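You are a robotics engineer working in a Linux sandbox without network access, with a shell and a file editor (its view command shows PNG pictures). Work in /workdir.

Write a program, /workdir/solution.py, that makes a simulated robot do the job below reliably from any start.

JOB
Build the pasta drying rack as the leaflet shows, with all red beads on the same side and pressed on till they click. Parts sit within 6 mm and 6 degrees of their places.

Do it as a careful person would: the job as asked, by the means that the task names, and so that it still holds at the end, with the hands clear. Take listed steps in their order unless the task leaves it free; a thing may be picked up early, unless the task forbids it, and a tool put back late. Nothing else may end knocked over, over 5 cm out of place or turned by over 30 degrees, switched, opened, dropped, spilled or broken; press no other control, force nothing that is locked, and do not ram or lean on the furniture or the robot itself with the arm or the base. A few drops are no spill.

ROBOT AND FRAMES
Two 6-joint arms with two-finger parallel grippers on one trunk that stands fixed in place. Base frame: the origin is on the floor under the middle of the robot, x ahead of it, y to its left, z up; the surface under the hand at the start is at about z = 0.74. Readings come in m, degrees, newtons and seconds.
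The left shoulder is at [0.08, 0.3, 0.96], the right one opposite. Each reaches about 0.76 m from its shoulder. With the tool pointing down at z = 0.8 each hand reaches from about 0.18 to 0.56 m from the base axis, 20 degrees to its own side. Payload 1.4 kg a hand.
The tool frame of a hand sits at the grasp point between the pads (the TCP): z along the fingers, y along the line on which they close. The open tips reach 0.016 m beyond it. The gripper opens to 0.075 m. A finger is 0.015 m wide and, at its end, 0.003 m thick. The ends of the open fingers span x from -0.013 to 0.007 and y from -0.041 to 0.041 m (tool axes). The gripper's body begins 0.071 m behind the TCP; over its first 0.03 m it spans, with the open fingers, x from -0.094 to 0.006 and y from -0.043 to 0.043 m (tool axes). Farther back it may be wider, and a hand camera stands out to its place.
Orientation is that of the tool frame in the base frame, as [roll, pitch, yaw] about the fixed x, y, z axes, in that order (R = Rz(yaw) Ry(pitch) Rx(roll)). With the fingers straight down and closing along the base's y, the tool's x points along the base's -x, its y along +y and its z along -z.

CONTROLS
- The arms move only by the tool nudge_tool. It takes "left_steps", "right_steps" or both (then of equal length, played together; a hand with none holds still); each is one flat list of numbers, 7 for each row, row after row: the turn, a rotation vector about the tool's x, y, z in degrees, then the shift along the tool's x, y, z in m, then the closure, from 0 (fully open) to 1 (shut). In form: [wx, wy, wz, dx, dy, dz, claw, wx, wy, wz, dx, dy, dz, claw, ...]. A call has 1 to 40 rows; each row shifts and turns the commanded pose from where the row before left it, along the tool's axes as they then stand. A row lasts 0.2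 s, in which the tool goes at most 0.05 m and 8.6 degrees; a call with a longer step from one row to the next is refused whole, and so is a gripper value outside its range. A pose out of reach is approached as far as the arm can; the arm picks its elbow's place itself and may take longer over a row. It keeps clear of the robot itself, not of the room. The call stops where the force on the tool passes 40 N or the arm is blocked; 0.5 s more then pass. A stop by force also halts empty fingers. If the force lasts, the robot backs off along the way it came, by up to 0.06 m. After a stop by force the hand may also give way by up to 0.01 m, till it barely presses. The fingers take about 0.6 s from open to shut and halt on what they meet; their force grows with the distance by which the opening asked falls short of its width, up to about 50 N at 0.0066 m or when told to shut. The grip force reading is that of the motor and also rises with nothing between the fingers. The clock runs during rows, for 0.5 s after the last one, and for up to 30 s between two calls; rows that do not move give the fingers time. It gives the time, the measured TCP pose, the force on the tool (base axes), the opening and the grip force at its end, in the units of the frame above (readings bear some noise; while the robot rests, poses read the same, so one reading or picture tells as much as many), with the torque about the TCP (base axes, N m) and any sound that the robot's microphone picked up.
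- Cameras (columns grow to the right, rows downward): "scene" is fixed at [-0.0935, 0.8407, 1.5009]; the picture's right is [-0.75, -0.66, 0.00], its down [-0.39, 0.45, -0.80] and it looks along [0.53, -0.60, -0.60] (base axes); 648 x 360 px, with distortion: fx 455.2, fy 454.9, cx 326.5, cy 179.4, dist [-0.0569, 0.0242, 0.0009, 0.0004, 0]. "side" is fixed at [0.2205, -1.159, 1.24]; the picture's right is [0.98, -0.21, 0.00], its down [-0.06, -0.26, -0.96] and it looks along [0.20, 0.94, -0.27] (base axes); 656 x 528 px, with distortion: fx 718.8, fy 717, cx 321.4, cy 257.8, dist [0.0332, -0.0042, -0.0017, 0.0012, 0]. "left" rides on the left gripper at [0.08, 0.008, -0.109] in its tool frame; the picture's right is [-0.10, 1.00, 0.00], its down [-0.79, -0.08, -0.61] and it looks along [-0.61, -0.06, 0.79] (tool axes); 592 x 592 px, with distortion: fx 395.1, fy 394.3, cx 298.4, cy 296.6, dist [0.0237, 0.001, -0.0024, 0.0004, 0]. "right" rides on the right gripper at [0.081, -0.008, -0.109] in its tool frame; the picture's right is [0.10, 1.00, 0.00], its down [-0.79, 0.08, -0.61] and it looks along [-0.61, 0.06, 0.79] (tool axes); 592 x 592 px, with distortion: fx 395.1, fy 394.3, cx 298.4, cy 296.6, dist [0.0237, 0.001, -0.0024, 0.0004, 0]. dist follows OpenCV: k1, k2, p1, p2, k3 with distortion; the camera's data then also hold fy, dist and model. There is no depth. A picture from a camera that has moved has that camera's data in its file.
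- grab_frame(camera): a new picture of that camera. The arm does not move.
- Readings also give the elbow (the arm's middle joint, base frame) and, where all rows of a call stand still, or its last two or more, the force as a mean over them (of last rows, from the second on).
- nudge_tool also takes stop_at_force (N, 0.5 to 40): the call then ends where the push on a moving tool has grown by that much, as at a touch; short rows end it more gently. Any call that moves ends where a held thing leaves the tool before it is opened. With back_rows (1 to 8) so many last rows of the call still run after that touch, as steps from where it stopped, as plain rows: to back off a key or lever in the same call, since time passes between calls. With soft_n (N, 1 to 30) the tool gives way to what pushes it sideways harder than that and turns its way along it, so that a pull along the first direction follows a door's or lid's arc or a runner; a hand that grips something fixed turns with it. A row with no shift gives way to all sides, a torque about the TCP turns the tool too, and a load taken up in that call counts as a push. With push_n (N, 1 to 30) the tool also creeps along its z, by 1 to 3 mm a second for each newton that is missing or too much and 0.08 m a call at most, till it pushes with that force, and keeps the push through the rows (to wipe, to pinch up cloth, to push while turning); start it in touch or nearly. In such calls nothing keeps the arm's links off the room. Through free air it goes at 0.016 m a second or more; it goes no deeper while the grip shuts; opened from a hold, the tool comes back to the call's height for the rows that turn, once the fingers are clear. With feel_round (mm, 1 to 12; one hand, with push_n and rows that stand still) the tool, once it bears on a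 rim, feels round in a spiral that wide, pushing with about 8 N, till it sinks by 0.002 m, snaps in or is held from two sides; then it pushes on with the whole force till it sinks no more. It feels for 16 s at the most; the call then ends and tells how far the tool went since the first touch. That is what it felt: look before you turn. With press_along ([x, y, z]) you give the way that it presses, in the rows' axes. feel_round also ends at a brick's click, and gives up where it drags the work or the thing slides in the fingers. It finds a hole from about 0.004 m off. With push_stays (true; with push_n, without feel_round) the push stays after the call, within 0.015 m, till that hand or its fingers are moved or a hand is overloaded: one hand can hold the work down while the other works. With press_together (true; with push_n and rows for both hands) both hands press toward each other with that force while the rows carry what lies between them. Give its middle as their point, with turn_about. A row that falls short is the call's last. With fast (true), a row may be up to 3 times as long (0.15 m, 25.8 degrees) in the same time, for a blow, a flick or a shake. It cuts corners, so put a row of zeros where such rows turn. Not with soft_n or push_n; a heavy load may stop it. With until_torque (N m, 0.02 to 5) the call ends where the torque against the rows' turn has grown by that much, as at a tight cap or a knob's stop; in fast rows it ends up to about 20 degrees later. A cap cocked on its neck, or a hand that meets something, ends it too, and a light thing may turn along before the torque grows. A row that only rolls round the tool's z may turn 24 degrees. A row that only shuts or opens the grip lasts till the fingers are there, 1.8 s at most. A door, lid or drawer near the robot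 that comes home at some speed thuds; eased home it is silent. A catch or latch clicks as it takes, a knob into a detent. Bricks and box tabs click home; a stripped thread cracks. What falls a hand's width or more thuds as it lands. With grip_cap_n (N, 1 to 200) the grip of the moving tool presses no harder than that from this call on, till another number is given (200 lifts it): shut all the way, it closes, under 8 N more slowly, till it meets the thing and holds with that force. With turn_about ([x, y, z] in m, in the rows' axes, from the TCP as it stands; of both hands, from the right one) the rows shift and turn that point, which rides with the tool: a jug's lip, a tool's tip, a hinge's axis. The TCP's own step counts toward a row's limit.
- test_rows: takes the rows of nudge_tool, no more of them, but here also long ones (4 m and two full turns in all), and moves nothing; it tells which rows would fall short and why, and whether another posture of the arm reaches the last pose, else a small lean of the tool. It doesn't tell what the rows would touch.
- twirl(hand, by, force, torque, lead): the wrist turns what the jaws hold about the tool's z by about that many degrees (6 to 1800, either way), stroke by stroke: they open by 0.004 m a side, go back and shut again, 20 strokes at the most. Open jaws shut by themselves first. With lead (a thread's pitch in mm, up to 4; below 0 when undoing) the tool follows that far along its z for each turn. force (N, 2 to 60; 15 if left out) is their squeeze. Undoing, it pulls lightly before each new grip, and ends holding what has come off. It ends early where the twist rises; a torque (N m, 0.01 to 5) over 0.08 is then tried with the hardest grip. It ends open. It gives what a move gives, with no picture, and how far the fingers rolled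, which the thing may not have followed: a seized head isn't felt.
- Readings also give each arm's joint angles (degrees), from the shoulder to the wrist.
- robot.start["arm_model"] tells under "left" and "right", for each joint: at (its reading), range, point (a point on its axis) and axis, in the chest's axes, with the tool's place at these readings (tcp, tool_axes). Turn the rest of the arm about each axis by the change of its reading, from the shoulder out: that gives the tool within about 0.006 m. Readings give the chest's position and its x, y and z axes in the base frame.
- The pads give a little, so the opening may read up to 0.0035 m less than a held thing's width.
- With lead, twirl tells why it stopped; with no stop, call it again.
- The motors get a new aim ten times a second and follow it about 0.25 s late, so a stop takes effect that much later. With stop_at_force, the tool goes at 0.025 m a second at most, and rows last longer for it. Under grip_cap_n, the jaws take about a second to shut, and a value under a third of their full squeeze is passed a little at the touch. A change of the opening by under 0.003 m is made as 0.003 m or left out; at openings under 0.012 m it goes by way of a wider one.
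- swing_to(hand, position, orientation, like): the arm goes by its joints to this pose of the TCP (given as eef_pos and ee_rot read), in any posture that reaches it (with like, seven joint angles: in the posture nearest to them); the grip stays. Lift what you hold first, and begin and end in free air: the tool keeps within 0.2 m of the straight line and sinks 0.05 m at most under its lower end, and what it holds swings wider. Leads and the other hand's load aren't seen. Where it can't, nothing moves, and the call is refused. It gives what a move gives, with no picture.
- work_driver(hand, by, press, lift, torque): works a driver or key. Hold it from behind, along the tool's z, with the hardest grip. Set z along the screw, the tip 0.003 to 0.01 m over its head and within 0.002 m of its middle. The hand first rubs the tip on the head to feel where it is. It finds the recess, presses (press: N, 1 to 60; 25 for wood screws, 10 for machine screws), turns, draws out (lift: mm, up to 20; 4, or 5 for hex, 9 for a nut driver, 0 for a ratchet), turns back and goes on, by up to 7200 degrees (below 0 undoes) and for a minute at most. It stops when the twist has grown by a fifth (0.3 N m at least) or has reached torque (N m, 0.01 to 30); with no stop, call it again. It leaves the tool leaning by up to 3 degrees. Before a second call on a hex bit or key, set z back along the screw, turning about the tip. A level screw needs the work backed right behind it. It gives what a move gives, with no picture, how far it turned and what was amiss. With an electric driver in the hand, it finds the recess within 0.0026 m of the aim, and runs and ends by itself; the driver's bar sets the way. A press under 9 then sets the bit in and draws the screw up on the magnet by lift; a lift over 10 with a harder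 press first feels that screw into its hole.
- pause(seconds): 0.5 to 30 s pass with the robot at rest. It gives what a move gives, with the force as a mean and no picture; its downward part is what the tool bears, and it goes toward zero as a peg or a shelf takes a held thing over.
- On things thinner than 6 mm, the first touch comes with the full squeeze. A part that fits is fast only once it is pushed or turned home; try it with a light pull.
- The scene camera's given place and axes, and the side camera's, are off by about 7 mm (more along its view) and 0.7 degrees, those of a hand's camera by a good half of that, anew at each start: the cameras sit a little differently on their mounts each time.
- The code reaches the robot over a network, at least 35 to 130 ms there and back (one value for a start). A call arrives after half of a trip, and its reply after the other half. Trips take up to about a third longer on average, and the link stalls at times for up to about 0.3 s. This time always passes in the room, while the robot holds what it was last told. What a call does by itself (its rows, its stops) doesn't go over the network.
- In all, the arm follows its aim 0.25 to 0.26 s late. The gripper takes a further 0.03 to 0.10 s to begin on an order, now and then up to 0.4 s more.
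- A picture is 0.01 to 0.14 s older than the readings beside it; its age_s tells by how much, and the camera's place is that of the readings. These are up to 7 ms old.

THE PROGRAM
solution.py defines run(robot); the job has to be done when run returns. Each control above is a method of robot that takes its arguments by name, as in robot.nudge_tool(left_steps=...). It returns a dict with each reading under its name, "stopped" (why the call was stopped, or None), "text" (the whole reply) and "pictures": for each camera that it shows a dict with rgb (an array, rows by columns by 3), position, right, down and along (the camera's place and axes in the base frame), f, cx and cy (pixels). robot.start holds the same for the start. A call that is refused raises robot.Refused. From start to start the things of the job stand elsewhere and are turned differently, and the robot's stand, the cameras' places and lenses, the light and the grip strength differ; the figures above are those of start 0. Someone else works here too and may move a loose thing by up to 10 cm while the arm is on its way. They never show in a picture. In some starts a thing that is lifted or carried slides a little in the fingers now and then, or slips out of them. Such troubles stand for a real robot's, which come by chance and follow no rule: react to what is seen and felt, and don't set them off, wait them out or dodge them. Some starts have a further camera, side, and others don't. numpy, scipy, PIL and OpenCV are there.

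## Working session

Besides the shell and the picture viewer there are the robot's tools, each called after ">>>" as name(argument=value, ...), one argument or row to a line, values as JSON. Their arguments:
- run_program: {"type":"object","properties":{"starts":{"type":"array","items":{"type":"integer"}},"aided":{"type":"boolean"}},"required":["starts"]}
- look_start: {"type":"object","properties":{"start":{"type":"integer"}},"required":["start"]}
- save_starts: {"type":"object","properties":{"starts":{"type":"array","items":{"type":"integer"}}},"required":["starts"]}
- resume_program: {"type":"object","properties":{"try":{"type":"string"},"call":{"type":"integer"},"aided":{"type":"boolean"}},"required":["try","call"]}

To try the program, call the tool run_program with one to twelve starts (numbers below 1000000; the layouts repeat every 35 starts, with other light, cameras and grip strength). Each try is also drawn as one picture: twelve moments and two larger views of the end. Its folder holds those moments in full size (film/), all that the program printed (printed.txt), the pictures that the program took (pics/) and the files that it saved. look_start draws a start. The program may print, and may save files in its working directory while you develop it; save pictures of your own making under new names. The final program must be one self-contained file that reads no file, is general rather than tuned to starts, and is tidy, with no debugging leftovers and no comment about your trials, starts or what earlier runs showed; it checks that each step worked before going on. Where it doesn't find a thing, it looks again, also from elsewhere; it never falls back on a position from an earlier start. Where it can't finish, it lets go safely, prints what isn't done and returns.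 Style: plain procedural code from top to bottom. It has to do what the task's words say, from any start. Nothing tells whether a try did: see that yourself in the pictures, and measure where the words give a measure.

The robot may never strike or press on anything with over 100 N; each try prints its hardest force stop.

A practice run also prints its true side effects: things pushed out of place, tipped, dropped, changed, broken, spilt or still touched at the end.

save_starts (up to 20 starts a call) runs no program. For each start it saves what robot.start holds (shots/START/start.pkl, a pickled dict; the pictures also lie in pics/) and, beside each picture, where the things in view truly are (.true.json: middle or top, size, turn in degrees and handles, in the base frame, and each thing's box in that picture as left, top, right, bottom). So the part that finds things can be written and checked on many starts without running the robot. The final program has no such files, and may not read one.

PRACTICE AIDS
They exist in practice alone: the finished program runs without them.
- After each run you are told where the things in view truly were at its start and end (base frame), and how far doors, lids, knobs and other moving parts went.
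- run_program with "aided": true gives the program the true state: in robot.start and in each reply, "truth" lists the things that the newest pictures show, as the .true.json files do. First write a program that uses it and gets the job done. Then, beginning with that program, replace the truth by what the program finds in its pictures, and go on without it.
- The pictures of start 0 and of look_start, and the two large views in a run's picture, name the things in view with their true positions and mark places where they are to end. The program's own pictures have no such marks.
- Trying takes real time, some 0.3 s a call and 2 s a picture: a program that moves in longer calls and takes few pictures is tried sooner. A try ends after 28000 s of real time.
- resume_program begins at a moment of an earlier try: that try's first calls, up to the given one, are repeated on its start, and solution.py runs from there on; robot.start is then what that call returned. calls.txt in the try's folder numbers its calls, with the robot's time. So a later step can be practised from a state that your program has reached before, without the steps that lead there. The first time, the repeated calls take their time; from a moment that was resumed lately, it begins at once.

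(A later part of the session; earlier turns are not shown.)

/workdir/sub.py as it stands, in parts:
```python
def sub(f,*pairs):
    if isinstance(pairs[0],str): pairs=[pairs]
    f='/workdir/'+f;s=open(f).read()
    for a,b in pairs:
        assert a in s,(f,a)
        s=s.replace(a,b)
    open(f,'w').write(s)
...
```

```bash
cd /workdir && cat src/j_looking.py src/o_rods.py
```

```text
# ---------------------------------------------------------------- looking

KINDS = ('foot', 'cradle', 'leaflet', 'holder', 'strip', 'tray')
LOOKOUTS = {'right': [[7, -22, 103, 79, 17, 23], [-24, -5, 102, 43, 39, -85], [8, 1, 90, 69, 39, -96],
                      [-10, -25, 108, 72, 33, 5], [11, -1, 98, 69, 49, 67], [-15, -5, 100, 70, 15, -60]],
            'left': [[21, -25, 110, 77, -32, 31], [-24, -24, 103, 70, 8, -57], [-12, -18, 103, 73, 14, -55],
                     [22, -14, 102, 70, -13, 63], [29, -4, 111, 68, -57, -95], [24, -4, 90, 73, 2, 60]]}


def points_of(name, shares):
    return sum(shares[part][1] for part in family(name) if part in shares)


def share_of(name, fits):
    """The share of the edges of a thing, and of all on it, that the fits to some pictures have found."""
    weights = np.array([1 - 20 / (points_of(name, shares) + 20) for shares in fits])
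    found = [overall({part: shares[part] for part in family(name) if part in shares}) for shares in fits]
    return weights @ found / max(sum(weights), 0.1)


def follow(pictures, names, watched):
    """Takes in pictures. A watched thing that fits badly is sought farther off. Tells which things are not seen."""
    for name in watched:
        loosen(name, 0.05)
    tie_rods()
    before, loosened = snapshot(), []
    first = [observe(picture, names) for picture in pictures]
    fits, belief = first, snapshot()
    watched = [name for name in watched if sum(points_of(name, shares) for shares in first) >= 20]
    for name, times in itertools.product(watched, (1, 4)):
        if share_of(name, fits) < 0.66:
            restore(before)
            for entry in loosened + [(name, times)]:
                loosen(*entry)
            tie_rods()
            was = where(name)
            trial = [observe(pictures[i], names) for i in np.argsort([-points_of(name, shares) for shares in first])]
            needed = 0.5 + min(0.22, 5 * length((where(name) - was)[:3, 3]))
            if share_of(name, trial) > max(needed, share_of(name, fits) + 0.13 + 0.02 * times):
                log('  wide', name, times, *np.round([share_of(name, fits), share_of(name, trial)], 2))
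                fits, belief, loosened = trial, snapshot(), loosened + [(name, times)]
    restore(belief)
    return [name for name in watched if share_of(name, fits) < 0.42]


def look(cameras, names, widely=True):
    """Takes pictures of these things, with what they stand on and what stands there too. Tells which are not seen."""
    pictures = list(map(take_picture, cameras))
    watched = list(dict.fromkeys(part for name in names for part in lineage(name)))
    unseen = follow(pictures, [name for name in fitted() if lineage(name)[0] in watched],
                    [name for name in watched if name != 'tray' and widely])
    if 'tray' in watched:
        unseen += follow(list(map(hues, pictures)), ['tray'], ['tray'])
    return unseen


def back_off(hand):
    """Takes a hand out from among the things, the way that leaves it the most room."""
    start, around, balls = where(hand), obstacles(hand, other=False), tool_balls(hand)

    def merit(way):
        path, room = way
        return np.mean([min(0.04, clearance(arm_balls(hand, q, balls), around)) for q in path]) + min(room - 3, 0) * 0.005

    ways = sorted(unit(state['random'].normal(size=(150, 3)) + [-0.7, 0, 0.3]), key=lambda way: way[0])
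    glide(hand, max((straight(hand, start, shift(*way * 0.07) @ start, 0.01) for way in ways), key=merit)[0])


def lookouts(hand):
    """Postures from which a hand's camera overlooks the table. The wrist is turned a little anew each time."""
    anew, arms[hand]['has looked'] = 'has looked' in arms[hand], True
    return LOOKOUTS[hand] + state['random'].uniform(-1, 1, (6, 6)) * [5, 0, 0, 6, 10, 15] * anew


def mark_table():
    """Notes the part of the table that lies between the things. Where it ends beyond them is not known."""
    points = np.vstack([moved_balls(where(name), shape_balls(frames[name]['shape'][:1])) for name in KINDS])
    state['table'] = cv2.convexHull(points[points[:, 2] < TABLE + 0.04, :2].astype(np.float32))


def survey():
    """Finds all things from postures high above the table, and with them the errors of arms and cameras."""
    pictures = [take_picture(camera, state['robot'].start) for camera in state['lenses'] if camera not in HANDS]
    for hand, wanted in (('right', KINDS[:4]), ('left', KINDS), ('right', KINDS)):
        if hand == 'left':
            back_off(hand)
        elif wanted == KINDS and all(kind in frames for kind in KINDS):
            break
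        arms[hand]['closure'] = 1.0
        for count, q in enumerate(lookouts(hand), 1):
            travel(hand, q, 0.04)
            pictures.append(take_picture(hand))
            if hand == 'left':
                observe(pictures[-1], fitted())
            for kind in wanted if count >= 3 else ():
                if kind not in frames:
                    find(kind, pictures, TINTS if count == 6 else TINTS[:1])
            if count >= 3 and all(kind in frames for kind in wanted):
                break
        travel(hand, PARK[hand], 0.04)
    missing = [kind for kind in KINDS if kind not in frames]
    if missing:
        raise Failed('not found: ' + ', '.join(missing))
    mark_table()


def view_rows(hand, q, names):
    """What a look from these joint angles would tell, as rows of measurements of deviation 1."""
    now, lens = arms[hand]['q'], state['lenses'][hand]
    arms[hand]['q'] = q - joint_errors(hand, q)
    picture, (robot, balls) = {'camera': hand + ' camera', 'lens': lens}, robot_screens()
    links_to = {name: relative(name, hand + ' camera') for name in names}
    edges = visible_edges(picture, {name: T for name, (T, _) in links_to.items()},
                          robot + screens_of(name for name in things() if name not in names), balls)
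    arms[hand]['q'] = now
    rows = [np.zeros((1, len(state['cov'])))]
    for name, (points, directions) in edges.items():
        _, normals, slopes = edge_pixels(lens, links_to[name][0], points, directions)
        slopes = np.einsum('na,nam->nm', normals, slopes) / (0.6 * max(1, len(points) / 20) ** 0.5)
        slopes = np.vstack([np.eye(7)[0], np.c_[slopes[:, 6] * swell_of(name), slopes[:, :6]]])
        rows.append(np.linalg.qr(slopes, 'r')[1:, 1:] @ links_to[name][1])
    return np.vstack(rows)


def doubt_left(H, rows):
    shared = H @ state['cov'] @ rows.T
    return np.trace(H @ state['cov'] @ H.T - shared @ np.linalg.solve(rows @ state['cov'] @ rows.T + np.eye(len(rows)), shared.T))


def take_view(hand, parts, other=None, point=np.eye(4), tolerance=spread(1, 1), keep_clear=(), anew=False):
    """Takes a hand's camera to where it tells best how a frame on some things lies, or lies to another thing: after they
    have moved, or anew, to add to the last look. The other hand must stay free to go through the poses in keep_clear."""
    random, second, names = state['random'], OTHER[hand], parts + [other] if other else parts
    target = np.mean([where(name) @ point for name in parts], 0)[:3, 3]
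    around, tool = obstacles(hand), tool_balls(hand)
    for T in keep_clear:
        around['arm'] = np.vstack([around['arm'], moved_balls(T, tool_balls(second))[::-2],
                                   link_balls(links(second, joints_for(second, T)[0]))[::2]])
    views, now = [], true_joints(hand)
    for _ in range(5000):
        way = unit(random.normal(size=3) + unit(target - SHOULDER[hand][:3, 3]) + [0, 0, -0.5])
        side = unit(np.cross(way, random.normal(size=3)))
        eye = pose(np.c_[np.cross(side, way), side, way], target - way * random.uniform(0.15, 0.35))
        q, room = joints_for(hand, eye @ rot_y(17) @ rot_x(random.uniform(-15, 15)) @ shift(-0.08, 0, 0.109))
        if room > 5 and clearance(arm_balls(hand, q, tool), around) > 0.035:
            views.append(q)
        if len(views) == 90:
            break
    views += [now] * int(clearance(arm_balls(hand, now, tool), around) > 0.025)
    saved, times = snapshot(), 0.1 if anew else 1
    for name in parts + [frames[other]['parent'] or other] if other else parts:
        loosen(name, times)
    for arm in arms.values():
        passing = np.arange(6, 12) + arm['place'].start
        state['cov'][passing, passing] += (PASSING * times) ** 2
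    H = np.vstack([adjoint(inverse(point)) @ relative(name, other)[1] / tolerance[:, None] for name in parts])
    known = view_rows(second, true_joints(second), [] if anew else names) / 2
    sights = np.array([unit(target - (tool_at(hand, q) @ frames[hand + ' camera']['pose'])[:3, 3]) for q in views + [now]])
    costs = [doubt_left(H, np.vstack([known, view_rows(hand, q, names)])) * (1 + length((q - now) * LEVERS))
             * (4 if anew and sight @ sights[-1] > 0.9 else 1) for q, sight in zip(views, sights)]
    restore(saved)
    for index in np.argsort(costs)[:3]:
        try:
            return None if views[index] is now else travel(hand, views[index])
        except NoWay:
            pass
    raise Failed('the %s camera has no view of the %s' % (hand, parts[0]))


# ---------------------------------------------------------------- the rods

TIP = shift(ROD_TIP * MM, 0, 0)
HOME = ROD_TIP - HEAD_HALF      # how far the tip lies beyond the first crossbar's outer face in the end
HALFWAY, NEAR_SECOND, THROUGH = 88, 188, 228       # where the grip may be changed, and before and in the second crossbar


def bars():
    """The right upright and the left one."""
    return sorted(UPRIGHTS, key=lambda name: where(name)[1, 3])


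def hole(upright, index):
    """The mouth of a hole on a crossbar's right face, in the upright's frame, with x leading in. Hole 0 is farthest."""
    leftward = where(upright)[1, 0] > 0
    return rot_z(0 if leftward else 180) @ shift(-BAR_HALF * MM, HOLES[index] * MM, HOLE_HEIGHT * MM)


def rod_place(index, depth=HOME):
    """The pose of a rod whose tip is so many mm in, on the line through two holes."""
    first, second = (where(name) @ hole(name, index) for name in bars())
    x = unit(second[:3, 3] - first[:3, 3])
    y = unit(np.cross(first[:3, 2], x))
    return pose(np.c_[x, y, np.cross(x, y)], first[:3, 3]) @ shift((depth - ROD_TIP) * MM, 0, 0)


def rod_in(index):
    """The rod that is meant for a hole."""
    return next((name for name in RODS if frames[name].get('hole') == index), None)


def bead_on(rod):
    return next((name for name in BEADS if frames[name]['parent'] == rod), None)


def depth_of(name):
    return HOME + miss_of(name, rod_place(frames[name]['hole']))[0]


def rod_at(name, depth):
    return rod_place(frames[name]['hole'], depth) @ rot_x(frames[name]['spin'])


def tie_rods():
    """Takes in that rods lie in the holes that they have gone through, however the crossbars have swayed."""
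    for name in things():
        passed, place = frames[name].get('bars'), frames[name]['place']
        if passed == 2 and not carrier(name):
            state['cov'][place, place] += np.diag(spread([0, 10, 10], [0, 3, 3]) ** 2)
        for upright in bars()[:passed] if passed else ():
            middle = hole(upright, frames[name]['hole']) @ shift(BAR_HALF * MM, 0, -0.3 * MM)
            along = (inverse(where(name)) @ where(upright) @ middle)[0, 3]
            insist(name, upright, middle, spread([1e3, 0.5, 0.5], 1e4), shift(along, 0, 0))


def shaken(times):
    """Allows for the rack and its parts having been pushed about."""
    loosen('foot', times * 0.4)
    for name in UPRIGHTS + [rod for rod in RODS if frames[rod]['parent'] == 'foot']:
        loosen(name, times)


def lay_rod(name, depth, unsure):
    """Takes in that a rod lies in its two holes, at a depth that is so many mm unsure."""
    put(name, 'foot', inverse(where('foot')) @ rod_place(frames[name]['hole'], depth), spread([unsure, 0, 0], 0))
    set_play(name, spread([1.5, 0, 0], 0))
    tie_rods()


def threading(index, last):
    """For each spin of the hand about the rod: the rod's poses on its way in, up to a depth."""
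    places = [rod_place(index, depth) for depth in (-35, last / 2, last)]
    return {spin: [T @ rot_x(spin) for T in places] for spin in range(-120, 11, 10)}


def rod_grip(pitch, spin=0, along=-3):
    return rot_x(spin) @ shift(along * MM, 0, 0.003) @ rot_y(180 - pitch)


def pitch_cost(pitch):
    """A steep hand has room, but from too far behind its camera sees the rod's head in place of its shaft."""
    return abs(pitch - 30) / 40 + max(0, pitch - 35) / 8


def grasp_rod(name, grip):
    approach('right', name, grip, 0.033, spread([1.2, 1, 1.2], [1.5, 2, 1]))
    pinch('right', name, 0.023 if grip[0, 3] < HEAD_HALF * MM else 0.012)
    clasp('right', name, grip, False)
    insist(name, 'right', inverse(grip) @ TIP, spread([50, 1, 50], 50), TIP)


def take_rod(index):
    """Takes a rod by its head, or by its shaft where the head lies too near the trunk. A fallen one is held higher up."""
    options, loose = [], [rod_in(index)] if rod_in(index) else [name for name in RODS if 'hole' not in frames[name]]
    for last, along, extra in ((THROUGH, -3, 0), (HALFWAY, -3, 2), (HALFWAY, 80, 2.5), (HALFWAY, 120, 3)):
        ways = threading(index, last)
        for name, pitch, spin in itertools.product(loose, range(-25, 51, 5), ways):
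            grip, T = raised(rod_grip(pitch, 0, along), 0 if frames[name]['parent'] == 'cradle' else 0.005), where(name)
            poses = [T @ grip, T @ grip @ BACK, raised(T, 0.04) @ grip] + [U @ grip for U in ways[spin]]
            options.append((extra + pitch_cost(pitch) - T[1, 3], 'right', poses, (name, grip)))
    name, grip = choose(options, 0.033)
    grasp_rod(name, grip)
    frames[name].update(hole=index, bars=0)
    slide('right', raised(where('right'), 0.04))
    watch(['right'], name)


def next_bar(name):
    return bars()[min(frames[name]['bars'], 1)]


def view_tip(name, anew=False):
    """Takes the left camera to where it sees a held rod's tip and the next hole."""
    ahead = [holding(name, rod_at(name, depth)) for depth in np.linspace(depth_of(name) - 25, HOME, 5)]
    arms['left']['closure'] = 1.0
    take_view('left', [name], next_bar(name), TIP, spread([1.5, 0.5, 0.5], 1), ahead, anew)


def look_at_tip_anew(name):
    view_tip(name, True)
    look(['left'], [name, next_bar(name)], False)


def check_rod(name, pushed):
    """Looks at a held rod and the next hole. Before a push, it looks from more sides till the tip's place is sure."""
    rubbed = max(pushed, 0.25 * frames[name]['bars'])
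    loosen(name, 0.4 * rubbed)
    shaken(rubbed)
    watch(HANDS[::-1], name, next_bar(name))
    for _ in range(0 if pushed else 2):
        log('  doubt', (doubt(name, next_bar(name), TIP)[1:3] / MM).round(1))
        if length(doubt(name, next_bar(name), TIP)[1:3]) > 0.75 * MM:
            look_at_tip_anew(name)


def enter_hole(name, depth):
    enter('right', name, TIP, lambda: rod_at(name, depth) @ TIP, lambda pushed: check_rod(name, pushed), look_at_tip_anew)


def advance(name, depth, new_view=False):
    slide('right', holding(name, rod_at(name, depth)), 0.006)
    if new_view:
        view_tip(name)
    check_rod(name, 0.7)
    log('  at', depth, miss_of(name, rod_at(name, depth) @ TIP, TIP).round(1))
    if length(miss_of(name, rod_at(name, depth))[:3]) > 13:
        raise Failed('the %s is stuck' % name)


def leave_rod(name):
    """Lets go of a rod that is through one crossbar or both."""
    depth, passed = min(HOME, depth_of(name)), frames[name]['bars']
    way_out = shift(*-where(name)[:3, 0] * 0.04) @ where('right') if passed == 2 else where('right') @ BACK
    let_go('right', name, bars()[0], 0.033, way_out)
    if passed == 2:
        lay_rod(name, depth, 1.5)
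    else:
        set_play(name, spread([2, 0.5, 0.5], [0, 3, 3]), shift((ROD_TIP - depth + BAR_HALF) * MM, 0, 0))
        loosen(name, 2)
    withdraw('right')


def start_rod(name):
    """Puts a held rod through the first crossbar, and leaves it there if the grip does not suit the rest of the way."""
    by_head = inverse(frames[name]['pose'])[0, 3] < 2 * HEAD_HALF * MM
    frames[name]['spin'], last = choose([(extra, 'right', [holding(name, T) for T in way], (spin, last))
                                         for last, extra in ((HALFWAY, 2), (THROUGH, 0))[:1 + by_head]
                                         for spin, way in threading(frames[name]['hole'], last).items()], 0.033)
    log('spin', frames[name]['spin'], last)
    before = holding(name, rod_at(name, -35))
    go('right', before, [holding(name, rod_at(name, depth)) for depth in (last / 2, last)])
    view_tip(name)
    check_rod(name, 1)
    arms['right']['way out'] = before
    enter_hole(name, 0)
    advance(name, 30)
    advance(name, HALFWAY)
    frames[name]['bars'] = 1
    if last == HALFWAY:
        leave_rod(name)


def retake_rod(name):
    """Takes the head of a rod that hangs in the first crossbar, and brings the rod into line."""
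    watch(HANDS[::-1], name)
    frames[name]['spin'] = miss_of(name, rod_place(frames[name]['hole']))[3]
    places = [where(name), rod_at(name, NEAR_SECOND), rod_at(name, THROUGH)]
    grips = [(pitch_cost(pitch), rod_grip(pitch, spin)) for pitch in range(20, 71, 5) for spin in range(-90, 91, 10)]
    grasp_rod(name, choose([(cost, 'right', [places[0] @ grip @ BACK] + [T @ grip for T in places], grip)
                            for cost, grip in grips], 0.033, [name]))
    view_tip(name)
    check_rod(name, 0.5)
    slide('right', holding(name, where(name) @ shift(min(0, NEAR_SECOND - depth_of(name)) * MM, 0, 0)), 0.004)
    advance(name, depth_of(name))


def finish_rod(name):
    """Puts a rod that is through the first crossbar through the second one, and leaves it there."""
    if not carrier(name):
        retake_rod(name)
    advance(name, NEAR_SECOND, True)
    enter_hole(name, 2 * SOCKET)
    frames[name]['bars'] = 2
    around, fingers = obstacles('right'), hand_balls(arms['right']['width'])
    ends = {depth: holding(name, rod_at(name, depth)) for depth in range(THROUGH, HOME + 3)}
    advance(name, max([THROUGH - 5] + [depth for depth, T in ends.items()
                                       if joints_for('right', T)[1] > 1 and gaps(moved_balls(T, fingers), around).min() > -0.003]))
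    leave_rod(name)


def head_grips():
    """The tool's poses on the head of a rod in the rack, in the rod's frame."""
    return [rot_x(spin) @ shift(-0.009, 0, 0.002) @ rot_y(180 - pitch) for pitch in range(40, 91, 5) for spin in range(-150, 31, 10)]


def gauge_rods(names):
    """Looks at the heads of rods in the rack. As a head can be taken for its own far side, it tries several depths for each."""
    shaken(1)
    take_view('right', names, bars()[0], np.eye(4), spread([0.5, 3, 3], 5))
    depths = {name: depth_of(name) for name in names}
    watch(['right'], bars()[0])
    picture = take_picture('right')
    for name in names:
        before, trials = snapshot(), []
        for depth in range(HOME - 2, HOME - 35, -5):
            restore(before)
            lay_rod(name, depth, 2.5)
            share = overall(observe(picture, [name]))
            trials.append((share - 0.001 * abs(depth_of(name) - depths[name]), snapshot()))
        restore(max(trials, key=lambda trial: trial[0])[1])


def push_home(name, beyond):
    """Pushes a rod's head toward the crossbar with the fingertips, aiming so many mm beyond its place."""
    def tool_for(grip, depth):
        return rod_place(frames[name]['hole'], HOME + depth - HEAD_HALF) @ shift(*-apply(grip, [-0.002, 0, 0.016])) @ grip

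    clear = min(-40, depth_of(name) - HOME - 30)
    grip = choose([(press_cost('right', tool_for(grip, 0), where(name)[:3, 0]), 'right', [tool_for(grip, 0), tool_for(grip, clear)], grip)
                   for grip in head_grips()], 0.004, [name])
    arms['right']['closure'] = 0.95
    go('right', tool_for(grip, clear), [tool_for(grip, 0)])
    watch(['right'], bars()[0])
    arms['right']['way out'] = tool_for(grip, clear)
    slide('right', tool_for(grip, beyond), 0.004)
    withdraw('right')
    lay_rod(name, HOME - 1, 5)


def push_rods_home():
    """Pushes back the rods without a bead that stand out, as they creep while the rack is worked on."""
    names = [name for name in RODS if frames[name]['parent'] == 'foot' and not bead_on(name)]
    for beyond, allowed in ((3, 6), (5, 7), (7, 8), (None, 11)):
        gauge_rods(names)
        log('home', *['%.0f' % (HOME - depth_of(name)) for name in sorted(names, key=lambda name: frames[name]['hole'])])
        out = sorted((name for name in names if depth_of(name) < HOME - allowed), key=depth_of)
        if not out:
            return
        for name in out if beyond else ():
            push_home(name, beyond)
    raise Failed('the %s does not go home' % out[0])


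def fit_rod(index):
    """Threads a rod through both crossbars."""
    if not in_hand(RODS) and not (rod_in(index) and frames[rod_in(index)]['bars']):
        take_rod(index)
    name = rod_in(index)
    if frames[name]['bars'] == 0:
        start_rod(name)
    if frames[name]['bars'] == 1:
        finish_rod(name)
    push_rods_home()
```

```bash
cd /workdir && cat src/q_job.py src/c_belief.py
```

```text
# ---------------------------------------------------------------- the job

def look_around(found):
    """Takes pictures from where the arms are, then from the lookouts, till found(pictures) holds."""
    pictures = [take_picture(camera) for camera in sorted(state['lenses'], key=lambda camera: camera != 'side')]
    if found(pictures):
        return True
    postures = {hand: lookouts(hand) for hand in HANDS}
    for count in range(0, 6, 2):
        for hand in HANDS:
            if not held(hand):
                for q in postures[hand][count:count + 2]:
                    travel(hand, q, 0.07)
                    pictures.append(take_picture(hand))
                park(hand)
                if found(pictures + [take_picture('scene')]):
                    return True
    return False


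def find_lost(name, pictures):
    """Looks for a part wherever it may lie or lean, and at the poses that it last had."""
    def place(T):
        put(name, None, T, spread(12, 8))
        set_play(name, spread(1.5, 1))

    kind, (parent, T) = name.split()[0], frames[name].get('taken from', (name, np.eye(4)))
    last = [(1, picture, U) for U in (where(name), where(parent) @ T) for picture in pictures[-3:]]
    if kind == 'tray' and find(kind, pictures) or best_guess(name, last, place, pictures, 100):
        return True
    for tint, lying in itertools.product(TINTS[:2], RESTING[kind]):
        pattern = [(colour, wanted, apply(lying, np.array(points) * MM) / MM) for colour, wanted, points in PATTERNS[kind]]
        guesses = [(weight, picture, U @ rot_z(turn) @ lying) for weight, picture, U in colour_guesses(pattern, pictures[-8:], tint)
                   for turn in range(0, 360, 45 if kind == 'bead' else 360)]
        if best_guess(name, guesses, place, pictures, 100):
            return True
    return False


def free_hand(hand):
    """Gets a hand out of where a step has left it."""
    name, way_out = held(hand), arms[hand].get('way out')
    if name and frames[name].get('bars'):
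        leave_rod(name)
    elif name and arms[hand]['width'] < arms[hand]['held width'] * 0.5:
        log('DROPPED', name, where(name)[:3, 3])
        frames[name]['lost'] = True
        let_go(hand, name, None, arms[hand]['held width'] + 0.012, raised(where(hand), 0.04) if way_out is None else way_out)
        checkpoint('dropped')
    elif not name and way_out is not None:
        set_fingers(hand, max(0.033, arms[hand]['width']))
    withdraw(hand)


def recover(trouble):
    """Frees the hands, and finds out where things are now."""
    for hand in HANDS:
        free_hand(hand)
    lowest = lineage(trouble.name)[0] if isinstance(trouble, Unseen) and not carrier(trouble.name) else None
    if lowest in ['tray'] + UPRIGHTS + RODS + BEADS:
        frames[lowest]['lost'] = True
    elif lowest and not look_around(lambda pictures: find_near(lowest, pictures)):
        raise Failed('the %s is not found again' % lowest)
    for name in [name for name in frames if frames[name]['lost']]:
        if not look_around(lambda pictures: find_lost(name, pictures)):
            raise Failed('the %s is not found again' % name)
        if name in RODS and depth_of(name) > 10 and where(name)[2, 3] > TABLE + 0.15:
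            frames[name]['bars'] = 1


def attempt(step, *arguments):
    """Does a step, with a few more tries if it fails."""
    troubles = []
    while len(troubles) < 8:
        try:
            if troubles:
                print('Trying again, as %s.' % troubles[-1])
                recover(troubles[-1])
            return step(*arguments)
        except Failed as trouble:
            log('TROUBLE', trouble)
            checkpoint('trouble')
            troubles.append(trouble)
    raise troubles[-1]


def give_up():
    """Leaves the hands empty and clear of the things, as far as that can be done."""
    for hand in HANDS:
        try:
            free_hand(hand)
            if held(hand):
                set_down(hand)
            park(hand)
        except Failed as trouble:
            print('The %s hand is not clear: %s.' % (hand, trouble))


def steps():
    return ([('finding the parts', survey), ('setting up the foot', set_up_foot)]
            + [('right upright', fit_upright, -1), ('left upright', fit_upright, 1), ('tray', place_tray, 3.5, 3.5, 4, 4.5)]
            + [('rod %d' % (index + 1), fit_rod, index) for index in range(6)]
            + [('bead %d' % (index + 1), fit_bead, index) for index in range(6)]
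            + [('last look at the tray', place_tray, 6)] + [('clearing the %s hand' % hand, park, hand) for hand in HANDS])


def run(robot):
    begin(robot)
    to_do = steps()
    try:
        while to_do:
            attempt(*to_do[0][1:])
            to_do.pop(0)
        print('The rack is built.')
    except Exception as trouble:
        print('Stopped: %s. Not done: %s.' % (trouble, ', '.join(step[0] for step in to_do)))
        give_up()


# ---------------------------------------------------------------- the belief about arms, cameras and things

PASSING = np.array([0.1, 0.05, 0.05, 0.1, 0.15, 0.1])      # deviation of the joints' passing errors


def grow_belief(deviations):
    """Makes room for more unknowns and tells where they are."""
    count = len(state['cov'])
    place = slice(count, count + len(deviations))
    state['cov'] = np.pad(state['cov'], (0, len(deviations)))
    state['cov'][place, place] = np.diag(np.square(deviations))
    return place


def put(name, parent, T, deviations, shape=None):
    """Sets a frame's pose in its parent (a frame, a hand or None) and forgets what was known of it."""
    if name not in frames:
        frames[name] = {'place': grow_belief(deviations), 'shape': shape}
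    frames[name].update(parent=parent, pose=T, lost=False)
    state['cov'][frames[name]['place']] = state['cov'][:, frames[name]['place']] = 0
    set_play(name, deviations)
    loosen(name, 1)


def set_play(name, deviations, about=np.eye(4)):
    """Tells how a frame may move in its parent, in the axes of a frame given in its own."""
    frames[name]['play'] = adjoint(about) * deviations


def loosen(name, times):
    """Allows for a frame having moved by so many times its play."""
    place, moves = frames[name]['place'], frames[name]['play'] * times
    state['cov'][place, place] += moves @ moves.T


def linearised(name):
    """The pose of a frame or hand in the base frame, and its twist as a function of the unknowns."""
    if name is None or name in HANDS:
        J = np.zeros((6, len(state['cov'])))
        if name is None:
            return np.eye(4), J
        chain = links(name, true_joints(name))
        J[:, arms[name]['place']] = screws(chain) @ error_terms(name, arms[name]['q']) * DEG
        return chain[6], J + linearised(name + ' mount')[1]
    T, J = linearised(frames[name]['parent'])
    T = T @ frames[name]['pose']
    J[:, frames[name]['place']] += adjoint(T)
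    return T, J


def where(name):
    if name is None:
        return np.eye(4)
    if name in HANDS:
        return tool_at(name, true_joints(name))
    return where(frames[name]['parent']) @ frames[name]['pose']


def relative(name, other):
    """The pose of a frame in another, and its twist in its own axes as a function of the unknowns."""
    (T, J), (U, K) = linearised(name), linearised(other)
    return inverse(U) @ T, adjoint(inverse(T)) @ (J - K)


def doubt(name, other, point=np.eye(4)):
    """Deviations of a frame fixed on one thing, relative to another thing."""
    H = adjoint(inverse(point)) @ relative(name, other)[1]
    return np.sqrt(np.diag(H @ state['cov'] @ H.T))


def attach(name, parent):
    """Lets a frame ride on another parent from now on."""
    T, H = relative(name, parent)
    change = np.eye(len(state['cov']))
    change[frames[name]['place']] = H
    state['cov'] = change @ state['cov'] @ change.T
    frames[name].update(parent=parent, pose=T)


def correct(step):
    for arm in arms.values():
        arm['errors'] = arm['errors'] + step[arm['place']]
    for frame in frames.values():
        frame['pose'] = frame['pose'] @ from_twist(step[frame['place']])


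def insist(name, other, T, deviations, point=np.eye(4)):
    """Takes in that a frame fixed on a thing lies at T in another thing, within so much."""
    now, H = relative(name, other)
    miss = -twist_of(inverse(T) @ now @ point)
    H = adjoint(inverse(point)) @ H
    turn = (inverse(T) @ now @ point)[:3, :3]
    H = np.vstack([turn @ H[:3], turn @ H[3:]])
    gain = state['cov'] @ H.T @ np.linalg.inv(H @ state['cov'] @ H.T + np.diag(np.square(deviations)))
    correct(gain @ miss)
    state['cov'] = state['cov'] - gain @ H @ state['cov']


def snapshot():
    return state['cov'].copy(), *({name: dict(entry) for name, entry in table.items()} for table in (arms, frames))


def restore(saved):
    state['cov'] = saved[0].copy()
    for table, entries in zip((arms, frames), saved[1:]):
        table.clear()
        table.update({name: dict(entry) for name, entry in entries.items()})


def carrier(name):
    """The hand that a frame rides on, or None."""
    while name is not None and name not in HANDS:
        name = frames[name]['parent']
    return name


def held(hand):
    return next((name for name in things() if frames[name]['parent'] == hand), None)


def in_hand(names):
    return next((name for name in names if carrier(name)), None)


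def family(name):
    """A frame and all that ride on it."""
    return [name] + [part for child, frame in frames.items() if frame['parent'] == name for part in family(child)]


def lineage(name):
    """A frame and those that it rides on, the lowest first."""
    return [] if name is None or name in HANDS else lineage(frames[name]['parent']) + [name]


def things():
    return [name for name, frame in frames.items() if frame['shape'] and not frame['lost']]


def posture():
    return {hand: (arm['q'], arm['slack'], arm['width']) for hand, arm in arms.items()}


def set_posture(new):
    """Tells the belief where the arms are, or were for a picture. Joints that moved have new passing errors."""
    for hand, arm in arms.items():
        moved = abs(new[hand][0] - arm['q'])
        arm['q'], arm['slack'], arm['width'] = new[hand]
        keep = np.exp(-np.maximum(moved - 0.04, 0) / [0.5, 3, 3, 3, 1.5, 1.5] - 0.01)
        passing = np.arange(6, 12) + arm['place'].start
        arm['errors'] = arm['errors'] * np.r_[np.ones(6), keep, 1, 1]
        state['cov'][passing] *= keep[:, None]
        state['cov'][:, passing] *= keep
        state['cov'][passing, passing] += (1 - keep ** 2) * PASSING ** 2


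def take_readings(reply):
    """Takes in a reply. A joint's backlash lies behind its last move, which after a long sweep its command shows."""
    state['reply'], new = reply, {}
    for hand, arm in arms.items():
        q = read_joints(reply, hand)
        pull = joints_for(hand, arm['command'], True)[0] - q
        slack = np.where(arm.pop('swept', 0), -BACKLASH * np.clip(pull / 0.15, -1, 1), arm['slack'] - (q - arm['q']))
        new[hand] = q, slack.clip(-BACKLASH, BACKLASH), reply[hand + '_width']
    set_posture(new)


def begin(robot):
    start = robot.start
    arms.clear()
    frames.clear()
    state.update(robot=robot, reply=start, cov=np.zeros((0, 0)), random=np.random.default_rng(0), lenses={}, heard='')
    for hand in HANDS:
        arms[hand] = {'q': read_joints(start, hand), 'command': read_pose(start, hand), 'closure': 0.0,
                      'width': start[hand + '_width'], 'slack': np.zeros(6), 'load': (np.zeros(3), np.zeros(3)),
                      'errors': np.r_[np.zeros(12), 0.03, 0.15], 'trim': np.zeros(6), 'extra': np.zeros((2, 6)),
                      'place': grow_belief(np.r_[0.45, 0.15, 0.15, 2.3, 2.3, 2.3, PASSING, 0.01, 0.25])}
        put(hand + ' mount', None, SHOULDER[hand], spread([1.6, 1.6, 1], [0.17, 0.17, 0]))
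        # The readings are zeroed in the home posture: there the offsets turn the tool but don't shift it.
        home = shift(0.4, SHOULDER[hand][1, 3], 0.88)
        shifts = (adjoint(inverse(home)) @ screws(links(hand, joints_for(hand, home @ DOWN)[0])))[:3] * DEG
        change = np.eye(len(state['cov']))
        change[frames[hand + ' mount']['place'], arms[hand]['place']][:3, :6] = -shifts
        state['cov'] = change @ state['cov'] @ change.T
    for camera, picture in start['pictures'].items():
        u, _, v = np.linalg.svd(np.column_stack([picture['right'], picture['down'], picture['along']]))
        T = pose(u @ v, picture['position'])
        state['lenses'][camera] = {key: picture[key] for key in ('f', 'cx', 'cy')}
        state['lenses'][camera].update(fy=picture.get('fy', picture['f']), dist=picture.get('dist', np.zeros(5)),
                                       size=picture['rgb'].shape[1::-1])
        if camera in HANDS:
            put(camera + ' camera', camera, inverse(read_pose(start, camera)) @ T, spread([2.9, 2.9, 6], 0.33))
        else:
            put(camera + ' camera', None, T, spread([7, 7, 12], 0.7))
```

```bash
cd /workdir && python - <<'E'
from sub import sub
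sub('src/j_looking.py',"for index in np.argsort(costs)[:3]:","for index in np.argsort(costs)[:6]:")
E
./build.sh && python strip.py && cp final.py solution.py && cp final.py final_056.py && rm -rf src_056 && cp -r src src_056 && python -c "
import solution; print('ok', solution.run)" && grep -nE "open\(|pickle|truth|import " solution.py && head -40 solution.py && grep -n "#" solution.py | grep -v "# ------" | head -70
```

```text
2430 lines, longest 138
ok <function run at 0x7ff11596c7c0>
7:import contextlib
8:import itertools
9:import math
11:import cv2
12:import numpy as np
13:from scipy.spatial import ConvexHull
14:from scipy.spatial.transform import Rotation
"""Builds the pasta drying rack: foot, uprights, tray, rods, beads.

A Kalman filter holds the poses of all things together with the errors of the arms and cameras.
It is fed by fitting the edges of the things' shapes to pictures. Lengths are in m, joint angles in
degrees, poses are 4 x 4 matrices, and twists are (shift, turn in rad).
"""
import contextlib
import itertools
import math

import cv2
import numpy as np
from scipy.spatial import ConvexHull
from scipy.spatial.transform import Rotation

MM = 0.001
DEG = math.pi / 180
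TABLE = 0.74
HANDS = ('left', 'right')
OTHER = {'left': 'right', 'right': 'left'}

state = {}      # robot, last reply, covariance, random numbers
arms = {}       # per hand: readings, command, estimated errors
frames = {}     # per thing and camera: parent, pose in the parent, place in the covariance, shape


class Failed(Exception):
    """A step did not work."""


class NoWay(Failed):
    """An arm cannot get to a place; nothing has moved."""


class Unseen(Failed):
    """A thing is not where it was."""

    def __init__(self, name):
        super().__init__('the %s is not seen where it should be' % name)
        self.name = name
22:state = {}      # robot, last reply, covariance, random numbers
23:arms = {}       # per hand: readings, command, estimated errors
24:frames = {}     # per thing and camera: parent, pose in the parent, place in the covariance, shape
125:STIFFNESS = np.array([80, 80, 80, 11, 11, 11]) * DEG        # N m per degree
217:PASSING = np.array([0.1, 0.05, 0.05, 0.1, 0.15, 0.1])      # deviation of the joints' passing errors
392:        # The readings are zeroed in the home posture: there the offsets turn the tool but don't shift it.
411:# A shape is a list of parts. A part has edges (two ends, the normals of two faces, whether it is a
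412:# crease) and, if it is a solid, the planes of its convex hull and a block around it.
476:          (-48, -66, 23), (-56, -94, 26), (-71, -94, 26))       # z, least x and thickness, in the tool's frame
568:JITTER = spread(0.3, 0.07)      # errors that all things in one picture share, as a shift of the camera
569:SWELL = 0.4 * MM                # round things look thinner or thicker by about this much, as the light falls
673:        if name in RODS:        # the edge of a rod does not show against another rod
799:KICK = np.array([2.4, 2.0, 1.7, 1.35, 1.5, 1.45])           # pulse that just moves a joint, in lags
800:KICK_GAIN = np.array([0.25, 0.55, 0.42, 0.35, 0.33, 0.36])  # step for each degree of pulse beyond that
999:# A pattern is a list of groups of points (mm) that should have a colour, or should not. Its first
1000:# point is the one that is put on pixels of that colour.
1003:           'red': (0.8, 0.07, 0.27, 0.16), 'pale': (-0.08, 0.19, 0.1, 0.11)}   # against the table's, and deviations
1004:TINTS = ((0, 0), (0.1, -0.06), (0.2, -0.04), (0.22, -0.18), (-0.08, 0.1))      # shade is redder, and glare paler
1041:RESTING = {'upright': [shift(0, 0, 0.008) @ rot_y(tilt) for tilt in (90, 72, 50, 30, 15)],     # how a dropped part may lie
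1117:        T = T @ rot_z(180)      # the beads' bores face right
1407:                # The farther a part is from the fingertips, the less exactly its place is known.
1585:RUN_UP = np.array(grid(range(-410, -120, 40), (-100, 100), [PLATE_TOP + HOLE_HEIGHT])) * MM     # where rods are held out
1649:        lag = (way[-1] - where(name))[:2, 3]       # the soft arm trails, and is led on by as much
1770:    with contextlib.suppress(Failed):       # from here it sinks home by itself, while it may jam if it is pulled out
1786:TILTS = (0, 8, 16, 24)      # far from the shoulder the hand has to lean, and the tray tips with it
1918:HOME = ROD_TIP - HEAD_HALF      # how far the tip lies beyond the first crossbar's outer face in the end
1919:HALFWAY, NEAR_SECOND, THROUGH = 88, 188, 228       # where the grip may be changed, and before and in the second crossbar
2189:BEAD_DEPTH = 12         # how far a bead goes onto its rod
2214:        sin, cos, depth = math.sin(pitch * DEG), math.cos(pitch * DEG), 6.3 - abs(lean) / 10      # the tips clear the rails
```

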